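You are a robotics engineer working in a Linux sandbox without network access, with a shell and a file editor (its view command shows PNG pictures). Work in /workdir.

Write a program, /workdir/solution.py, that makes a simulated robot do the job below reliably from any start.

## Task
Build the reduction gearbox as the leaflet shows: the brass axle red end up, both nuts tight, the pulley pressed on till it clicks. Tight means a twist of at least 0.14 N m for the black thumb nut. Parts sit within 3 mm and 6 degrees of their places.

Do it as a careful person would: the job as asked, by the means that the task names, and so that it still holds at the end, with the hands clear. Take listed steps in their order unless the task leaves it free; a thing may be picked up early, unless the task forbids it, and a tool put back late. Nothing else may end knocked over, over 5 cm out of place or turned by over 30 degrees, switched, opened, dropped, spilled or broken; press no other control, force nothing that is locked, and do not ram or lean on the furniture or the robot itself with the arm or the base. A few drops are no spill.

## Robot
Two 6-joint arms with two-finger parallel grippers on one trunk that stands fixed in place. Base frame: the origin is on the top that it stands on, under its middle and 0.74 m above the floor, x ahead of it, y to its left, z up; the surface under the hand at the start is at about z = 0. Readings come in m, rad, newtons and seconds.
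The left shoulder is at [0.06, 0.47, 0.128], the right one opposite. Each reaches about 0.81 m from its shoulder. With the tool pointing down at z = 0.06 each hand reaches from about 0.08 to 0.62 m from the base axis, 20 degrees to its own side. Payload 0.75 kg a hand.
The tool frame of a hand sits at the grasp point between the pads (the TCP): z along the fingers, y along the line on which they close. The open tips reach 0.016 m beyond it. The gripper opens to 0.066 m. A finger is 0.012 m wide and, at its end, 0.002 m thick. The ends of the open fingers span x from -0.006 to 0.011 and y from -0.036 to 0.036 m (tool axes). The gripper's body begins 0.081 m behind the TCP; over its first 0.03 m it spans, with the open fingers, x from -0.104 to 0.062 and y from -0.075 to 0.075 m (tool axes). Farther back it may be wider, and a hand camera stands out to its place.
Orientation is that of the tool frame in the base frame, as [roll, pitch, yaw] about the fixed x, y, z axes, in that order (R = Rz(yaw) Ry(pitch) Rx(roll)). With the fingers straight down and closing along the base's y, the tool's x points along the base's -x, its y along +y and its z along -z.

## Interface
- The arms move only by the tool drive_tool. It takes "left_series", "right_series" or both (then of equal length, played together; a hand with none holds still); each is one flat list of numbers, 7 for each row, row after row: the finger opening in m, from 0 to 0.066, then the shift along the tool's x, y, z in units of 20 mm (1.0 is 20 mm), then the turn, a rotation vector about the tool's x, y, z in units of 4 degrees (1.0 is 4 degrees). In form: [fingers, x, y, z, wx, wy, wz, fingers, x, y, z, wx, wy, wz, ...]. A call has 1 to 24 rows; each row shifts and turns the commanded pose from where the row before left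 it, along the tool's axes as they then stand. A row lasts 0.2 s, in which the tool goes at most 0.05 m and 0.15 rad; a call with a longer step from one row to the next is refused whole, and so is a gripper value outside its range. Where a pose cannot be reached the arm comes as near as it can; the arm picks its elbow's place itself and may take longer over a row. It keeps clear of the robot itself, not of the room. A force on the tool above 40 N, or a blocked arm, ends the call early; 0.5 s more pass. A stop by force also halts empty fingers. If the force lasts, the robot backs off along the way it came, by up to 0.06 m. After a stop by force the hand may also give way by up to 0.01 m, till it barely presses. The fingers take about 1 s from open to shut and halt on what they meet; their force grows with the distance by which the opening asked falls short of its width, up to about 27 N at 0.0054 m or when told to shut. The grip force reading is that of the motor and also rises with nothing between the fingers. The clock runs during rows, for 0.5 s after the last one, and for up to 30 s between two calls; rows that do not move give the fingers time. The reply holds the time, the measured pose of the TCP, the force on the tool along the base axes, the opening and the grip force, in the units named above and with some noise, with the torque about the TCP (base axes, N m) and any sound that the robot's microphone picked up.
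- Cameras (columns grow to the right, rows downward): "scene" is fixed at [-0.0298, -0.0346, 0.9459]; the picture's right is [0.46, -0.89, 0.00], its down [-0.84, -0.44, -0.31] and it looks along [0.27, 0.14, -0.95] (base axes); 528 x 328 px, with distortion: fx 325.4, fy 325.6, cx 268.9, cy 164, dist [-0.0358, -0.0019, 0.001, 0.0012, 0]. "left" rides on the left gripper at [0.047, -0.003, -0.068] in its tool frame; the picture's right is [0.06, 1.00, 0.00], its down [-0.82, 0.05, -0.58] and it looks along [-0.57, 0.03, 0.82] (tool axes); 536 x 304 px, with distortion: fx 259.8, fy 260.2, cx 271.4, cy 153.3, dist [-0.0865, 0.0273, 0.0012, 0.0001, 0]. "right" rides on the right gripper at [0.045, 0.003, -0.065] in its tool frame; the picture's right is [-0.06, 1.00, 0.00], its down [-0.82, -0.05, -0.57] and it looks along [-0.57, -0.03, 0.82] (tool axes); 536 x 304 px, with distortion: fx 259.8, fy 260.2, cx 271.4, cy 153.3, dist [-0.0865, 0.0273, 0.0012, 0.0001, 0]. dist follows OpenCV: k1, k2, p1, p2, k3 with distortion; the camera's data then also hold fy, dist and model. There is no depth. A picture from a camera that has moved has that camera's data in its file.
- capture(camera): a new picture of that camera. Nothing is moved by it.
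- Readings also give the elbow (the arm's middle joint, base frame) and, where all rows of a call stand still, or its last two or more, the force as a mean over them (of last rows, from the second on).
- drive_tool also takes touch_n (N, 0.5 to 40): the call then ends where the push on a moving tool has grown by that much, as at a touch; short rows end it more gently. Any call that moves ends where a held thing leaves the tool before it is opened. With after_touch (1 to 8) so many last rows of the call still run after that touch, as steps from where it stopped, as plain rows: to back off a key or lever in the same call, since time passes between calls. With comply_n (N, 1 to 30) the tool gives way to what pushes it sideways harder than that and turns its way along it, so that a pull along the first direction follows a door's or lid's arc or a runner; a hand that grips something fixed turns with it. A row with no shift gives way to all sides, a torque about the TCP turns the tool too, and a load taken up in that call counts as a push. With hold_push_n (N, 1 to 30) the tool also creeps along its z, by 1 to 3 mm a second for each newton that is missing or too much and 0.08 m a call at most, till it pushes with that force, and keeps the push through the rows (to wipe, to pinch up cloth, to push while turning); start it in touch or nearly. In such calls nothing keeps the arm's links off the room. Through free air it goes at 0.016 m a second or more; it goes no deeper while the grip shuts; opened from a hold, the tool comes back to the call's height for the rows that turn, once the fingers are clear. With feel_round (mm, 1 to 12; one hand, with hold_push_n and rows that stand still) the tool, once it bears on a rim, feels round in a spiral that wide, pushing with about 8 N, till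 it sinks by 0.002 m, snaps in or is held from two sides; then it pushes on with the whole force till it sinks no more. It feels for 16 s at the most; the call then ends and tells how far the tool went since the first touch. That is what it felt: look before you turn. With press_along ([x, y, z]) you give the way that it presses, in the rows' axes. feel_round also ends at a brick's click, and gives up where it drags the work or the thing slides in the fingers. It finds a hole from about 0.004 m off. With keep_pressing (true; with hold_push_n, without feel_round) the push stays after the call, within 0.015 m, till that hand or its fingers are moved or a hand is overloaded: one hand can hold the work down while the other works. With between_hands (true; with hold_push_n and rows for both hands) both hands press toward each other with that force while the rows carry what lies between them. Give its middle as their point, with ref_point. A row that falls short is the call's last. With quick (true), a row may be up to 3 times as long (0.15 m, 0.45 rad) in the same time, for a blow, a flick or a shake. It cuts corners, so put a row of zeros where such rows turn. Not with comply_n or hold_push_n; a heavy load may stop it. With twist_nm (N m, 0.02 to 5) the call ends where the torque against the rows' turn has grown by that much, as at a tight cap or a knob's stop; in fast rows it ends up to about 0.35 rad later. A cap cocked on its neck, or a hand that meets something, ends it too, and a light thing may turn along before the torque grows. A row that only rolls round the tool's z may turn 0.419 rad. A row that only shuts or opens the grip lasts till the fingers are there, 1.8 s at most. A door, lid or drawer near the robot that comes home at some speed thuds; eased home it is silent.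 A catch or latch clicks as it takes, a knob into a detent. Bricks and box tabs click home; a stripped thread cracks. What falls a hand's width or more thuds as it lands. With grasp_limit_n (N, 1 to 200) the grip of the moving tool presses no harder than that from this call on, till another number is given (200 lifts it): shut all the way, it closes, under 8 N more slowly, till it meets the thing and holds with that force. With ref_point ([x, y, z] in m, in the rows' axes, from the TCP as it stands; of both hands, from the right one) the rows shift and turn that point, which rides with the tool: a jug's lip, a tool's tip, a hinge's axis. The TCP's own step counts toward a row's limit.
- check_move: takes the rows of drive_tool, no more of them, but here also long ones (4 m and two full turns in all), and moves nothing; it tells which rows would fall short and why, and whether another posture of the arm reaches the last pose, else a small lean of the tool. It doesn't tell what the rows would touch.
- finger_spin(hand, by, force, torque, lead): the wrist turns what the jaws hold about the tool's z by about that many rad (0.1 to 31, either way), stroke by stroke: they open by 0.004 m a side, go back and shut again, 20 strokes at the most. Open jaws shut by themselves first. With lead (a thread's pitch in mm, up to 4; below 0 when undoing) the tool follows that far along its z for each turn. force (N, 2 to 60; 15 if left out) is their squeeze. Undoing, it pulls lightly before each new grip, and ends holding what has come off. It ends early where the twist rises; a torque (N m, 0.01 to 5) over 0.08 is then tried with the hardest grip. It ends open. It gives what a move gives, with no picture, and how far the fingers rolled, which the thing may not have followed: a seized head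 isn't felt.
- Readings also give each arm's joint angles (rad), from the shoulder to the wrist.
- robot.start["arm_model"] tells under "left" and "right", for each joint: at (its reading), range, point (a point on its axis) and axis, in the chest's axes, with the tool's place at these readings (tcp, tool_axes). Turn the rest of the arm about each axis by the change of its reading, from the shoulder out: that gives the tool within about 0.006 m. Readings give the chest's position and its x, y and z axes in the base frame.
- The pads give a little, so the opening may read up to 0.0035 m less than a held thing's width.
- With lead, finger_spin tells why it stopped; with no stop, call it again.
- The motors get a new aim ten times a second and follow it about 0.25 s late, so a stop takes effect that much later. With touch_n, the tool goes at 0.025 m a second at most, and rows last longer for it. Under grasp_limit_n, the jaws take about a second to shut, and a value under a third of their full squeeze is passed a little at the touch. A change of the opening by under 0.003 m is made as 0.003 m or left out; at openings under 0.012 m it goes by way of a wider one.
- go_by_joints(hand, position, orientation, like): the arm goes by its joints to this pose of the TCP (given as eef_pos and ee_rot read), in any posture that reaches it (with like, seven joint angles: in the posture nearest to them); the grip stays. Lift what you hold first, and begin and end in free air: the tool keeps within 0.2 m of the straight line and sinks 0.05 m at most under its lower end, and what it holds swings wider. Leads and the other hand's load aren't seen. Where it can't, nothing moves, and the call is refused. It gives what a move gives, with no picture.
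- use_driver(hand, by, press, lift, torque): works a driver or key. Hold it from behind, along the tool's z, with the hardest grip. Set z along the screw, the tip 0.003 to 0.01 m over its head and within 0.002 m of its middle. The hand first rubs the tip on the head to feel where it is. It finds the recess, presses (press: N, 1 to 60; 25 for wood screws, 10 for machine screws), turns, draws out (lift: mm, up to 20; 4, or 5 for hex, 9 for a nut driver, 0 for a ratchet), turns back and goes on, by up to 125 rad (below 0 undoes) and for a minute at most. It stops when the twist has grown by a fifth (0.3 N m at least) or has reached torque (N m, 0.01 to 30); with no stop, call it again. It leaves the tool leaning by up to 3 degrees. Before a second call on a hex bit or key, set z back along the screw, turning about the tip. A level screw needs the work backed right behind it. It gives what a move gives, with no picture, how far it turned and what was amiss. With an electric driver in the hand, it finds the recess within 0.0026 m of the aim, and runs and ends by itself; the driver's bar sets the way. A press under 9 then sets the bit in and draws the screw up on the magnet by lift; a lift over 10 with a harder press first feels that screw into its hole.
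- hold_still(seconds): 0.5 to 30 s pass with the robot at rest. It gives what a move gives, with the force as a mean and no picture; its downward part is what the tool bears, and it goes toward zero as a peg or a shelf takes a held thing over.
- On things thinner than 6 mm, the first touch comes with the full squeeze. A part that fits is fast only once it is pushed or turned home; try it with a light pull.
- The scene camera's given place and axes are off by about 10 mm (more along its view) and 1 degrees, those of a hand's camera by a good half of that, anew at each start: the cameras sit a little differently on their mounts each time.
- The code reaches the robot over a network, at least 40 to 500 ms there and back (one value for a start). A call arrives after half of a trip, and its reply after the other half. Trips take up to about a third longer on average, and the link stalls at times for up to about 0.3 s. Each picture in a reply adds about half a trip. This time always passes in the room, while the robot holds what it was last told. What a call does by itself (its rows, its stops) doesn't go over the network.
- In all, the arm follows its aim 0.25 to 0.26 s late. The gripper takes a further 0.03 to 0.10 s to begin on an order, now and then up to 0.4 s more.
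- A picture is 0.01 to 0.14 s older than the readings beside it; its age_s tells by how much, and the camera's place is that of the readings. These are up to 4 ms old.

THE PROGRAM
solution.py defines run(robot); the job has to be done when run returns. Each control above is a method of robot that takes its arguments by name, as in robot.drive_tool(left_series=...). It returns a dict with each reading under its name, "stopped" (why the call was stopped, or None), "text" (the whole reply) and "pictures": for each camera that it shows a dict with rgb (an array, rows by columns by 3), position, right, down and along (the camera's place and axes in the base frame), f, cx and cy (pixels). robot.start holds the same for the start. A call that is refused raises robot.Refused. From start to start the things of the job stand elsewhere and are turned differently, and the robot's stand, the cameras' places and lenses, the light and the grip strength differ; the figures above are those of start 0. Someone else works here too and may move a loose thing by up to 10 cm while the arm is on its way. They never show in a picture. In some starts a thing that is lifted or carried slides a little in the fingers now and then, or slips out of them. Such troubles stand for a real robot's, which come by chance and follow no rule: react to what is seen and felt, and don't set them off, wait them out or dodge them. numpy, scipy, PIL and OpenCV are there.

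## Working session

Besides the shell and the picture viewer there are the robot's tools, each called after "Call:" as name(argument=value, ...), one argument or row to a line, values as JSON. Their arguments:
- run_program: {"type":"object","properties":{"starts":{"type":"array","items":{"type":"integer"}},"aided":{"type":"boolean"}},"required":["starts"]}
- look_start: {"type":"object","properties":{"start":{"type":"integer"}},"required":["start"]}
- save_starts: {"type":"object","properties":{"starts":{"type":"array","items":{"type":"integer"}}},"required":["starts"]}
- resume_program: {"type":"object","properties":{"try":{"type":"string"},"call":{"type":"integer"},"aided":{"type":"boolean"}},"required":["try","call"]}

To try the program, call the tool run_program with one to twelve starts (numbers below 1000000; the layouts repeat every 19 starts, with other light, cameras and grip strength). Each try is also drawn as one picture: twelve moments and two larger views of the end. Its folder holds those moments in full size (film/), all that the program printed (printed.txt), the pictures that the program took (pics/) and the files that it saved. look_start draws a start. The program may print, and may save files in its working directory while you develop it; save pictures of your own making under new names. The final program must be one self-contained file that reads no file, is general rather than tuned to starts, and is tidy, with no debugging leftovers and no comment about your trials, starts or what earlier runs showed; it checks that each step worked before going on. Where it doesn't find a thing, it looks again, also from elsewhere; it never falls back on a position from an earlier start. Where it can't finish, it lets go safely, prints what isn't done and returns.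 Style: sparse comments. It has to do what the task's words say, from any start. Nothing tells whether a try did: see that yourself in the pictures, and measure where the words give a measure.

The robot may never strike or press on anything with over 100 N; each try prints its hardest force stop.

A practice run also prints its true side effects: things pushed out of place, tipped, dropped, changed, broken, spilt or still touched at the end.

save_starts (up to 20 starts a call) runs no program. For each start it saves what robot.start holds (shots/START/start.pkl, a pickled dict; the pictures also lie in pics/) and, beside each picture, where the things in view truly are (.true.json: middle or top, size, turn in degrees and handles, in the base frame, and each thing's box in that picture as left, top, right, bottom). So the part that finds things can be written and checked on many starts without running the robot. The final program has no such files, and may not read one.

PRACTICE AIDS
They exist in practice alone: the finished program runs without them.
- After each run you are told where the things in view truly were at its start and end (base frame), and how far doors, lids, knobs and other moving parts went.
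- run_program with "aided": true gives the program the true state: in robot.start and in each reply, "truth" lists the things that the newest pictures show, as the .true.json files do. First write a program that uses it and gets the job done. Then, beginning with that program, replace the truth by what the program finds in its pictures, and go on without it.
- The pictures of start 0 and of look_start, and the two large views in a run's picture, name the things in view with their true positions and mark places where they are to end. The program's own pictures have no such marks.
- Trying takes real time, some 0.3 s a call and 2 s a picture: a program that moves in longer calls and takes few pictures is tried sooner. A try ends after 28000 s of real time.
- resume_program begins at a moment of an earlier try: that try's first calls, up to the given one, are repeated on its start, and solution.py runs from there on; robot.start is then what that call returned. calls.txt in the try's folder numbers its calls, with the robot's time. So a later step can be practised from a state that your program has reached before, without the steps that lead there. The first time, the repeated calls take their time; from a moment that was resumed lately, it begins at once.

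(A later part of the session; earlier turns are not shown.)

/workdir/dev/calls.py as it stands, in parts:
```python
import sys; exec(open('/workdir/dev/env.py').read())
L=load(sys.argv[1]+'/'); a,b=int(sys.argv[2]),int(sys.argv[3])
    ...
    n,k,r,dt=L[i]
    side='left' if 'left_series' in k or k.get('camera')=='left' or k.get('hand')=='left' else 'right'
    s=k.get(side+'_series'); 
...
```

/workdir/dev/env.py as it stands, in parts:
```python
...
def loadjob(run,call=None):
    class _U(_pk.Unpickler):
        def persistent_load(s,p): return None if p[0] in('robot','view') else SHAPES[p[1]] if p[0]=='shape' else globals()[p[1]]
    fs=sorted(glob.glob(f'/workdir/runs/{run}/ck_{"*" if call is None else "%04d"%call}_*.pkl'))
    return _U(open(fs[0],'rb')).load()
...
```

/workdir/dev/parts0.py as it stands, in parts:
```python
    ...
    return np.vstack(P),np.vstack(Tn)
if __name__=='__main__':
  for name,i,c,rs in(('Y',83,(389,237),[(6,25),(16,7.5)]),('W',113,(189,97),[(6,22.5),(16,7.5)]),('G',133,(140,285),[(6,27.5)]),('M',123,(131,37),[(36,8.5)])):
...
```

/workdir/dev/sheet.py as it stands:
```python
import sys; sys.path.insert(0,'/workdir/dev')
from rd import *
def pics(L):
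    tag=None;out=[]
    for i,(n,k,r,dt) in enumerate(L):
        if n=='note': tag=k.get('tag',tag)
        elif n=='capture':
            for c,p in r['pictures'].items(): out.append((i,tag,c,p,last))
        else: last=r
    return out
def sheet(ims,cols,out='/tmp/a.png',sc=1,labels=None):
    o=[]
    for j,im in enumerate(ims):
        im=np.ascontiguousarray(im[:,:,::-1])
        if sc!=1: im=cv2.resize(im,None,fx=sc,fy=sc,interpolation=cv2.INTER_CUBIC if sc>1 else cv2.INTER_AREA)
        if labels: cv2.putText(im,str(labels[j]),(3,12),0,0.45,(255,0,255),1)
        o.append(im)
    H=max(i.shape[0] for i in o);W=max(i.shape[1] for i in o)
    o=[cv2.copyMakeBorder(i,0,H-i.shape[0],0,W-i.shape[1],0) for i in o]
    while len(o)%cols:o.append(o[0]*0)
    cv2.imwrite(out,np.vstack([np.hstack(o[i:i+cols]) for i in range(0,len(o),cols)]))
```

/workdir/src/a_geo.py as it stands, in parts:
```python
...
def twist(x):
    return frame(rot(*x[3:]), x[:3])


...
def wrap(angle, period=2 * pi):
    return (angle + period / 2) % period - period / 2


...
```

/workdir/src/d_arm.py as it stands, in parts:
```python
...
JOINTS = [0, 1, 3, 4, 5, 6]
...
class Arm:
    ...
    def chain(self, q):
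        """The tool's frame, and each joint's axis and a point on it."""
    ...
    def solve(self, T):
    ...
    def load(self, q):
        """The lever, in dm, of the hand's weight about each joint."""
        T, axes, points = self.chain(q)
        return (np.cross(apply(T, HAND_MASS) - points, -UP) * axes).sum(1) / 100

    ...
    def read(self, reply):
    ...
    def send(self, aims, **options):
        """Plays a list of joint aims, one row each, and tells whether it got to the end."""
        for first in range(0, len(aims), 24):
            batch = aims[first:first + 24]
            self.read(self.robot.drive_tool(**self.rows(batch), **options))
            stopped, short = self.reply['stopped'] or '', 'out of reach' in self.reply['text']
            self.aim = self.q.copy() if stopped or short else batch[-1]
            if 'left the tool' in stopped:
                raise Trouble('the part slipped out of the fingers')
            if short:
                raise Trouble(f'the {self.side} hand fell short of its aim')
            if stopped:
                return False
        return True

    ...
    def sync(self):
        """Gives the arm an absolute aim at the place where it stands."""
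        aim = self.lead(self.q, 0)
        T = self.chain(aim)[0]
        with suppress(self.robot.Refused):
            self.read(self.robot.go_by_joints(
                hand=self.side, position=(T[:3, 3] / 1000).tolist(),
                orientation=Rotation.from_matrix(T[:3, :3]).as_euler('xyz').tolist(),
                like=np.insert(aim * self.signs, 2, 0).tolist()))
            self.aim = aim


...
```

```bash
cd /workdir && cat > dev/aims.py <<'E'
import sys; exec(open('/workdir/dev/env.py').read())
def replay(run,ck,end):
    job=loadjob(run,ck); L=load(run+'/'); arms={a.side:a for a in job.arms}; out=[]
    for i in range(ck+1,min(end+1,len(L))):
        n,k,r,dt=L[i]
        if n=='go_by_joints':
            a=arms[k['hand']]; a.aim=np.array(k['like'])[JOINTS]*a.signs; a.read(r)
        if n!='drive_tool': continue
        side='left' if 'left_series' in k else 'right'; a=arms[side]; T=a.chain(a.aim)[0]; aims=[a.aim]
        for row in np.reshape(k[side+'_series'],(-1,7)):
            T=T@twist(np.r_[row[1:4]*20,row[4:]*radians(4)]); q=a.solve(T); q[5]=aims[-1][5]+wrap(q[5]-aims[-1][5]); aims.append(q)
        q0=a.q.copy(); a.read(r); a.aim=a.q.copy() if r['stopped'] else aims[-1]
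        out.append((i,side,q0,np.array(aims),a.q.copy(),a))
    return out
if __name__=='__main__':
  for i,side,q0,aims,q1,a in replay(sys.argv[1],int(sys.argv[2]),int(sys.argv[4])):
    if i<int(sys.argv[3]): continue
    print(i,len(aims)-1,' | '.join(f'{(aims[-2,j]-q1[j])*1e3:5.1f} {(aims[-1,j]-q1[j])*1e3:5.1f} d{(q1[j]-q0[j])*1e3:+6.1f}' for j in range(5)))
E
python dev/aims.py 028_start9 580 597 609; echo;  python dev/aims.py 028_start9 580 652 666; echo; python dev/aims.py 028_start9 674 694 704; echo;  python dev/aims.py 028_start9 903 921 929
```

```text
597 10 -13.6  -8.2 d-160.9 | -19.3 -10.2 d -99.8 |  -2.3  -7.7 d +98.2 |   5.8   4.5 d  +1.1 |   0.7  -3.5 d  +5.0
599 5  -6.7  -0.4 d -19.5 |  -5.6 -14.0 d +40.3 |  -4.2  -9.6 d +26.8 |   2.9   1.0 d +15.7 |   2.6   6.0 d -55.6
601 3   8.2   2.5 d  +1.2 |  -3.2 -11.4 d +15.7 |  -7.2 -12.3 d +15.6 |  -2.8  -1.1 d  -0.4 |   2.0   4.4 d -19.1
603 3  -0.3  -0.3 d  +0.2 | -12.4 -12.4 d  +0.1 | -10.9 -10.9 d  +0.5 |   2.7   0.6 d  +5.1 |   6.9   9.0 d  -8.7
604 3  -0.1  -0.1 d  +0.1 | -12.0 -12.0 d  -0.3 | -10.3 -10.3 d  -0.1 |   5.2   5.2 d  -4.9 |   3.2   1.1 d  +7.1
605 3  -0.1  -0.1 d  +0.1 | -12.4 -12.4 d  +0.0 | -10.0 -10.0 d  -0.4 |   7.0   4.9 d  +0.0 |  -0.5   1.6 d  -0.3
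606 3   0.0   0.0 d  -0.0 | -11.8 -11.8 d  -0.5 | -10.8 -10.8 d  +0.4 |   6.9   4.8 d  -0.0 |   1.5   3.6 d  -1.4
607 3   0.0   0.0 d  -0.0 |  -2.5  -2.5 d +23.7 |  -6.6  -6.6 d  -0.4 |   2.8   2.8 d  +4.0 |  -0.5  -0.5 d  -2.6
608 3  -0.7  -0.7 d  +0.7 |   5.9   5.9 d  +1.8 |  -4.8  -4.8 d  -2.1 |   4.6   4.6 d  -1.6 |  -5.6  -5.6 d  +3.5
609 19  -0.4  -0.4 d  +0.4 |   2.7   2.7 d  +4.9 |  -2.1  -2.1 d  -4.8 |   3.8   3.8 d  -0.3 |  -4.1  -4.1 d  +5.7

652 1  -0.5  -0.5 d  +0.5 |   0.0   0.0 d  -0.0 |  -0.0  -0.0 d  +0.0 |   1.7   1.7 d  -1.7 |  -0.0  -0.0 d  +0.0
653 3   0.3   0.3 d  -0.8 |   0.5   0.5 d  -0.5 |  -0.0  -0.0 d  -0.0 |  -1.9  -1.9 d  +3.6 |  -3.3  -3.3 d  +3.2
655 3  -7.7  -1.3 d  -3.4 | -10.8 -10.8 d  -3.4 |  -0.5  -5.5 d  -1.3 |  -3.1  -3.1 d  +2.8 |  -0.5   1.2 d  -4.9
656 3  -0.7  -0.7 d  -0.1 |   1.0  -8.2 d  -0.1 |  -3.8  -3.8 d  -3.3 |  -5.1  -2.0 d  -3.0 |  -0.7  -2.9 d  +6.9
657 3  -0.4  -0.4 d  -0.4 |   5.8  -4.4 d  +2.0 |  -5.7  -5.7 d  -1.4 |  -5.7  -2.4 d  -0.2 |  -3.0  -1.6 d  +0.4
658 3  -0.8  -0.8 d  +0.0 |   8.2  -3.2 d  +3.4 |  -5.6  -5.6 d  -1.4 |  -2.3  -2.3 d  +0.0 |   2.1   2.1 d  -2.6
659 1   3.1   3.1 d  -3.9 |  -2.9  -2.9 d  -0.3 |  -5.4  -5.4 d  -0.2 |  -2.4  -2.4 d  +0.1 |   2.1   2.1 d  +0.0
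660 17   1.2   1.2 d  +1.9 |  -2.6  -2.6 d  -0.2 |  -5.6  -5.6 d  +0.3 |   2.6   2.6 d  -5.1 |   1.9   1.9 d  +0.3
661 1   0.0   0.0 d  +0.0 |   0.0   0.0 d  -0.0 |   0.0   0.0 d  +0.0 |   0.0  -0.0 d  +0.0 |  -0.0   0.0 d  +0.0
662 1   0.3   0.3 d  -0.3 |  -0.1  -0.1 d  +0.1 |  -0.2  -0.2 d  +0.2 |  -2.8  -2.8 d  +2.8 |  -2.1  -2.1 d  +2.1
664 3   2.9  -3.7 d  +4.8 |  -5.5  -5.5 d  -0.4 |   6.1   0.7 d  +0.5 |   4.0   0.5 d  +0.4 |   0.6   2.2 d -13.5
665 3  -1.8  -1.8 d  -0.4 |   8.8  -3.3 d  +4.0 |  -3.1  -3.1 d  -0.1 |  -4.0  -0.2 d  -3.2 |   2.4   1.2 d +13.5
666 1   0.2   0.2 d  -2.0 |  -3.6  -3.6 d  +0.3 |  -2.7  -2.7 d  -0.4 |  -0.2  -0.2 d  -0.0 |  -0.3  -0.3 d  +1.6

694 5   4.8  -1.7 d  +2.8 | -11.8 -23.3 d +13.8 |   3.8  -4.3 d +41.7 |  -1.8  -1.8 d  -1.1 |   2.6   5.4 d -49.2
696 3  -2.1  -2.1 d  +0.0 | -12.1 -23.5 d  +6.2 |   3.8  -4.6 d +26.3 |   1.0  -0.3 d  +0.0 |  -4.6  -2.4 d -21.3
698 3  -1.7  -1.7 d  -0.3 | -23.6 -23.6 d  +0.3 |  -4.2  -4.2 d  -0.8 |  -0.3  -0.3 d  -0.1 |  -7.2  -4.1 d  -1.0
699 3  -2.2  -2.2 d  +0.2 | -22.7 -22.7 d  -0.7 |  -4.9  -4.9 d  -0.2 |  -2.9  -4.6 d  +5.1 |  -0.4   2.7 d  -5.8
700 3  -1.7  -1.7 d  -0.3 | -23.4 -23.4 d  +0.1 |  -5.3  -5.3 d  +0.2 |  -1.5   0.1 d  -5.1 |   4.9   1.8 d  +1.2
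701 3  -2.0  -2.0 d  +0.0 | -23.2 -23.2 d  -0.2 |  -5.0  -5.0 d  -0.0 |   2.4   0.8 d  -0.0 |   1.5   1.5 d  +0.0
702 3  -1.7  -1.7 d  -0.3 |  -0.6  -0.6 d +10.2 |  -8.5  -8.5 d  +7.2 |  -0.8  -0.8 d  +3.3 |   6.3   6.3 d -11.1
703 3  -2.0  -2.0 d  +0.0 |   0.0   0.0 d  -0.9 |  -2.9  -2.9 d  +1.6 |  -1.7  -1.7 d  +0.0 |   2.3   2.3 d  -1.9
704 18  -2.0  -2.0 d  +0.0 |  -1.1  -1.1 d  +0.2 |  -1.4  -1.4 d  +0.0 |  -0.1  -0.1 d  +0.0 |  -2.5  -2.5 d  -0.0

922 3   1.0   1.0 d  -0.2 |  12.2   1.2 d  +9.8 |   2.7  -8.1 d +14.4 |  -0.7   1.8 d  -0.1 |  -4.7   1.3 d -17.6
924 3   0.6   0.6 d  +0.2 |  -2.0  -2.0 d  +0.5 |  -5.4  -5.4 d  -1.2 |  -2.7   0.2 d  +0.1 |  -4.0   1.9 d  -3.7
925 3   0.9   0.9 d  +0.0 |  -1.0  -1.0 d  -0.4 |  -4.5  -4.5 d  -2.1 |  -3.2  -0.3 d  +0.0 |   2.2  -3.7 d  +7.1
926 3   0.7   0.7 d  +0.2 |  -1.3  -1.3 d  -0.1 |  -5.8  -5.8 d  -0.8 |  -3.3  -0.4 d  +0.1 |  -5.3   0.6 d  -1.5
927 3   0.8   0.8 d  +0.1 |  -1.8  -1.8 d  +0.4 |  -5.6  -5.6 d  -1.0 |  -3.6  -0.8 d  +0.0 |   0.1   0.1 d  +1.5
928 3   1.1   1.1 d  -0.3 |   6.0   6.0 d +32.2 |  -2.7  -2.7 d  -0.3 |  -1.0  -1.0 d  -3.1 |   1.9   1.9 d  -9.8
929 3   4.7   4.7 d  +2.6 |   6.1   6.1 d -12.4 |  12.0  12.0 d +38.7 |  -0.1  -0.1 d  -5.6 |  -4.9  -4.9 d -53.0
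```

```bash
cd /workdir && wc src/*.py && cat src/d_arm.py
```

```text
   91   262  1988 src/a_geo.py
  193  1325 10243 src/b_shapes.py
  289  1994 15791 src/c_vision.py
  253  1586 12255 src/d_arm.py
   52   310  2785 src/e_calib.py
  159  1079  7853 src/f_world.py
  921  5624 46995 src/g_job.py
 1958 12180 97910 total

# ---------------------------------------------------------------- arms

JOINTS = [0, 1, 3, 4, 5, 6]
FINE = [1, 3, 4, 5]
OPEN = 66.


class Arm:
    """One arm. Joint values q are the motors' readings; pose(q) is where the tool truly is."""

    def __init__(self, robot, side):
        self.robot, self.side = robot, side
        start = robot.start
        model = start['arm_model'][side]
        points = np.array(model['point']) * 1000
        self.shoulder = points[1] + np.array(start['chest position']) * 1000
        upper = points[3] - points[1]
        self.upper, self.fore = norm(upper), norm(points[5] - points[3])
        self.hand = norm(np.array(model['tcp']) * 1000 - points[5])
        self.bend = asin(np.cross(model['axis'][1], UP) @ upper / self.upper) - model['at'][1]
        self.mirror = np.sign(model['axis'][0][2])
        self.signs = np.array([self.mirror, 1, 1, self.mirror, 1, self.mirror])
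        self.low, self.high = np.array(model['range'])[JOINTS].T
        self.errors, self.offset = np.zeros(len(ERROR_PRIOR)), np.eye(4)
        self.band, self.sag = np.ones(6), np.zeros(6)
        self.grip, self.heard = OPEN, ''
        self.read(start)
        self.aim = self.q.copy()
        self.told_mount = inv(self.chain(self.q)[0]) @ camera_pose(start['pictures'][side])
        self.mount = self.told_mount

    def chain(self, q):
        """The tool's frame, and each joint's axis and a point on it."""
        R1 = rot(0, 0, q[0])
        elbow = self.shoulder + R1 @ [sin(q[1] + self.bend), 0, cos(q[1] + self.bend)] * self.upper
        R3 = R1 @ rot(0, q[1] + q[2] - pi / 2, 0)
        wrist = elbow + R3[:, 0] * self.fore
        R4 = R3 @ rot(q[3], 0, 0)
        R = R4 @ rot(0, q[4] + pi / 2, 0) @ rot(0, 0, q[5])
        axes = np.array([UP, R1[:, 1], R1[:, 1], R3[:, 0], R4[:, 1], R[:, 2]])
        points = np.array([self.shoulder, self.shoulder, elbow, wrist, wrist, wrist])
        return frame(R, wrist + R[:, 2] * self.hand), axes, points

    def solve(self, T):
        d = T[:3, 3] - T[:3, 2] * self.hand - self.shoulder
        span = min(norm(d), self.upper + self.fore - 0.01)
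        inner = acos((self.upper ** 2 + span ** 2 - self.fore ** 2) / (2 * self.upper * span))
        outer = acos((span ** 2 - self.upper ** 2 - self.fore ** 2) / (2 * self.upper * self.fore))
        q = [atan2(d[1], d[0]), atan2(hypot(d[0], d[1]), d[2]) - inner - self.bend, outer + self.bend]
        W = (rot(0, 0, q[0]) @ rot(0, q[1] + q[2] - pi / 2, 0)).T @ T[:3, :3] @ rot(0, -pi / 2, 0)
        return np.array(q + [atan2(W[1, 0], -W[2, 0]), acos(np.clip(W[0, 0], -1, 1)), atan2(W[0, 1], W[0, 2])])

    def jacobian(self, q, point=None):
        T, axes, points = self.chain(q)
        point = T[:3, 3] if point is None else point
        return np.vstack([np.cross(axes, point - points).T, axes.T])

    def load(self, q):
        """The lever, in dm, of the hand's weight about each joint."""
        T, axes, points = self.chain(q)
        return (np.cross(apply(T, HAND_MASS) - points, -UP) * axes).sum(1) / 100

    def error_terms(self, q):
        """How zero offsets, give under the arm's weight and play turn each joint."""
        load = self.load(q)
        return np.hstack([np.eye(6), np.diag(load - [0, 4.5, 2.8, 0, 0, 0])[:, 1:5],
                          np.diag(np.tanh(load * 15))[:, 3:5]])

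    def wobble(self, q):
        """Covariance of the hand's twist in the room that no calibration explains."""
        J, A = self.jacobian(q, np.zeros(3)), adjoint(self.chain(q)[0])
        return J @ np.diag(JOINT_WOBBLE ** 2) @ J.T + A @ spread_of(.25, .25, .25, .05, .05, .05) @ A.T

    def links(self, q):
        return q + self.error_terms(q) @ self.errors

    def pose(self, q=None):
        return self.chain(self.links(self.q if q is None else q))[0] @ self.offset

    def joints(self, T):
        q = self.solve(T @ inv(self.offset))
        return q - self.error_terms(q - self.errors[:6]) @ self.errors

    def read(self, reply):
        side = self.side
        self.reply = reply
        q = np.array(reply[side + '_joint angles'])[JOINTS] * self.signs
        J, miss = self.jacobian(q)[:3], np.array(reply[side + '_eef_pos']) * 1000 - self.chain(q)[0][:3, 3]
        self.q = q + J.T @ np.linalg.solve(J @ J.T + np.eye(3) * 150 ** 2, miss)
        self.gap = reply[side + '_finger_gap'] * 1000
        self.heard += reply.get('heard', '')
        self.force = np.array(reply.get(side + '_mean force', reply[side + '_wrist_force']))

    def rows(self, aims):
        series, last = [], self.chain(self.aim)[0]
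        for aim in aims:
            T = self.chain(aim)[0]
            step = untwist(inv(last) @ T)
            series += [self.grip / 1000, *(step[:3] / 20), *(step[3:] / radians(4))]
            last = T
        return {self.side + '_series': [float(value) for value in series]}

    def send(self, aims, **options):
        """Plays a list of joint aims, one row each, and tells whether it got to the end."""
        for first in range(0, len(aims), 24):
            batch = aims[first:first + 24]
            self.read(self.robot.drive_tool(**self.rows(batch), **options))
            stopped, short = self.reply['stopped'] or '', 'out of reach' in self.reply['text']
            self.aim = self.q.copy() if stopped or short else batch[-1]
            if 'left the tool' in stopped:
                raise Trouble('the part slipped out of the fingers')
            if short:
                raise Trouble(f'the {self.side} hand fell short of its aim')
            if stopped:
                return False
        return True

    def cramped(self, T):
        """Whether the hand is so near the robot's body that the robot may not take it there."""
        return norm(apply(T, [0, 0, -90]) - [*self.shoulder[:2], 100]) < 200 or norm(T[:2, 3]) < 125

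    def admits(self, T):
        """Asks the robot whether the hand can come down to T, with some room to spare."""
        body = min(self.shoulder[:2], np.zeros(2), key=lambda centre: norm(centre - T[:2, 3])) - T[:2, 3]
        T = shift(*body * 8 / norm(body), 0) @ T
        start, end = (frame(M[:3, :3], (*M[:2, 3], 200)) for M in (self.pose(), T))
        path = [self.joints(start), *self.line(end, 40, self.joints(start))[::-6][::-1], self.joints(T)]
        return 'fall short' not in self.robot.check_move(**self.rows(path))['text']

    def lead(self, q, way):
        """The aim that brings the joints to q against their sag and friction, when they come that way."""
        load = abs(self.load(q))
        sag = SAG + SAG_BY_LOAD * load + self.sag
        return q - sag + way * self.band * (FRICTION + FRICTION_BY_LOAD * load)

    def ways(self, path):
        """For each point of a joint path, the way that each joint last went; 0 for one that has stayed."""
        last, way = self.q, np.zeros(6)
        for q in path:
            moves = abs(q - last) > LEAST_MOVE
            way, last = np.where(moves, np.sign(q - last), way), np.where(moves, q, last)
            yield way

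    def track(self, path, learn=True):
        """Follows a joint path. Each aim leads its joint by the friction, and at the end lets off."""
        ways = list(self.ways(path))
        aims = list(map(self.lead, path, ways))
        waits = 2 if len(path) > 1 and abs(path[-1] - path[-2]).max() > 0.02 else 1
        done = self.send(self.spaced(aims + aims[-1:] * waits + [self.lead(path[-1], 0)]))
        if done and learn:
            miss = np.clip(self.q - path[-1], -0.008, 0.008) * abs(ways[-1])
            self.sag += 0.5 * miss
            self.band = np.clip(self.band - 0.15 * miss * ways[-1] / (FRICTION + 3 * FRICTION_BY_LOAD), 0.4, 2)
        return done

    def nudged(self, q, T, point):
        """Joint values near q that put a point of the tool where T has it, by the shoulder's pitch and the wrist."""
        q = q.copy()
        for _ in range(3):
            P = self.pose(q)
            miss = np.r_[apply(T, point) - apply(P, point), rotvec(T[:3, :3] @ P[:3, :3].T)[2]]
            q[FINE] += np.linalg.solve(self.jacobian(q, apply(P, point))[np.ix_([0, 1, 2, 5], FINE)], miss)
        return q

    def finely(self, T, point, tilt=1.):
        """Joint values for a small move. The base and the elbow stick and jerk, so they stay up to that tilt."""
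        q = self.nudged(self.q, T, point)
        return q if norm(untwist(inv(T) @ self.pose(q))[3:]) < radians(tilt) else self.joints(T)

    def press(self, poses, point, force):
        """Leads the tool through poses that lie close together, while a point of it bears down with a force."""
        path = [self.finely(poses[0], point, 1.8)]
        for T in poses[1:]:
            path.append(self.nudged(path[-1], T, point))
        give = -self.jacobian(path[0], apply(poses[0], point))[2] * force / STIFFNESS
        aims = [self.lead(q, np.r_[way[0], np.sign(give[1]), way[2:]]) + give for q, way in zip(path, self.ways(path))]
        return self.send(self.spaced(aims + aims[-1:] * 2))

    def ease(self):
        """Stops pressing, and stays."""
        self.send(self.spaced([self.lead(self.q, 0)]))

    def spaced(self, aims):
        out, last = [], self.aim
        for aim in aims:
            step = untwist(inv(self.chain(last)[0]) @ self.chain(aim)[0])
            n = int(max(norm(step[:3]) / 42, norm(step[3:]) / 0.135, abs(aim - last).max() / 0.2)) + 1
            out += [last + (aim - last) * (i + 1) / n for i in range(n)]
            last = aim
        return out

    def line(self, T, step, start=None):
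        """Joint path on which the tool goes straight and turns evenly."""
        q0, q1 = self.q if start is None else start, self.joints(T)
        A, B = self.chain(q0)[0], self.chain(q1)[0]
        spin = q1[5] - q0[5]
        n = int(max(norm(B[:3, 3] - A[:3, 3]) / step, abs(q1 - q0).max() / 0.13)) + 1
        path = []
        for t in np.arange(1, n + 1) / n:
            z = A[:3, 2] * (1 - t) + B[:3, 2] * t
            z /= norm(z)
            y = np.cross(z, [1, 0, 0])
            y /= norm(y)
            q = self.solve(frame(np.c_[np.cross(y, z), y, z], A[:3, 3] * (1 - t) + B[:3, 3] * t))
            path.append(np.r_[q[:5], q0[5] + spin * t])
        return path

    def go(self, T, step=30., learn=True):
        return self.track(self.line(T, step), learn)

    def look(self):
        return View(self.robot.capture(camera=self.side)['pictures'][self.side], self)

    def polar(self, radius, inward, lean, height):
        yaw = -radians(inward) * np.sign(self.shoulder[1])
        return frame(tool_down(yaw, radians(lean)), (*self.shoulder[:2] + [radius * cos(yaw), radius * sin(yaw)], height))

    def fingers(self, gap, **options):
        self.grip = gap
        self.send([self.aim], **options)

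    def roll(self, angle, pace=0.4, **options):
        """Turns the last joint alone, by pace in each row."""
        n = int(abs(angle) / pace) + 1
        return self.send([self.aim + np.eye(6)[5] * angle * (i + 1) / n for i in range(n)], **options)

    def sync(self):
        """Gives the arm an absolute aim at the place where it stands."""
        aim = self.lead(self.q, 0)
        T = self.chain(aim)[0]
        with suppress(self.robot.Refused):
            self.read(self.robot.go_by_joints(
                hand=self.side, position=(T[:3, 3] / 1000).tolist(),
                orientation=Rotation.from_matrix(T[:3, :3]).as_euler('xyz').tolist(),
                like=np.insert(aim * self.signs, 2, 0).tolist()))
            self.aim = aim


FRICTION, FRICTION_BY_LOAD = np.array([[4, 2, 3.5, 2.5, 3, 4], [0, 2.6, 2, 0, 0, 0]]) / 1000
SAG, SAG_BY_LOAD = np.array([[0, -4, 0, 0, -1, 0], [0, 5, 3.5, 0, 0, 0]]) / 1000
LEAST_MOVE = np.array([1, 2.5, 1, 1, 1, 1]) / 1000
STIFFNESS = np.array([160, 320, 320, 70, 70, 70]) * 1000.
JOINT_WOBBLE = np.radians([0.07, 0.07, 0.07, 0.2, 0.15, 0.15])
OFFSET_PRIOR = spread_of(0.6, 0.6, 1.5, 0.25, 0.25, 0.25)
HAND_MASS = np.array([-10., 0., -110.])
ERROR_PRIOR = np.radians([0.7, 0.7, 0.7, 2.5, 2.5, 3., .1, .1, .5, .5, .2, .2])


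def camera_pose(picture):
    U, _, V = np.linalg.svd(np.array([picture['right'], picture['down'], picture['along']]).T)
    return frame(U @ V, np.array(picture['position']) * 1000)
```

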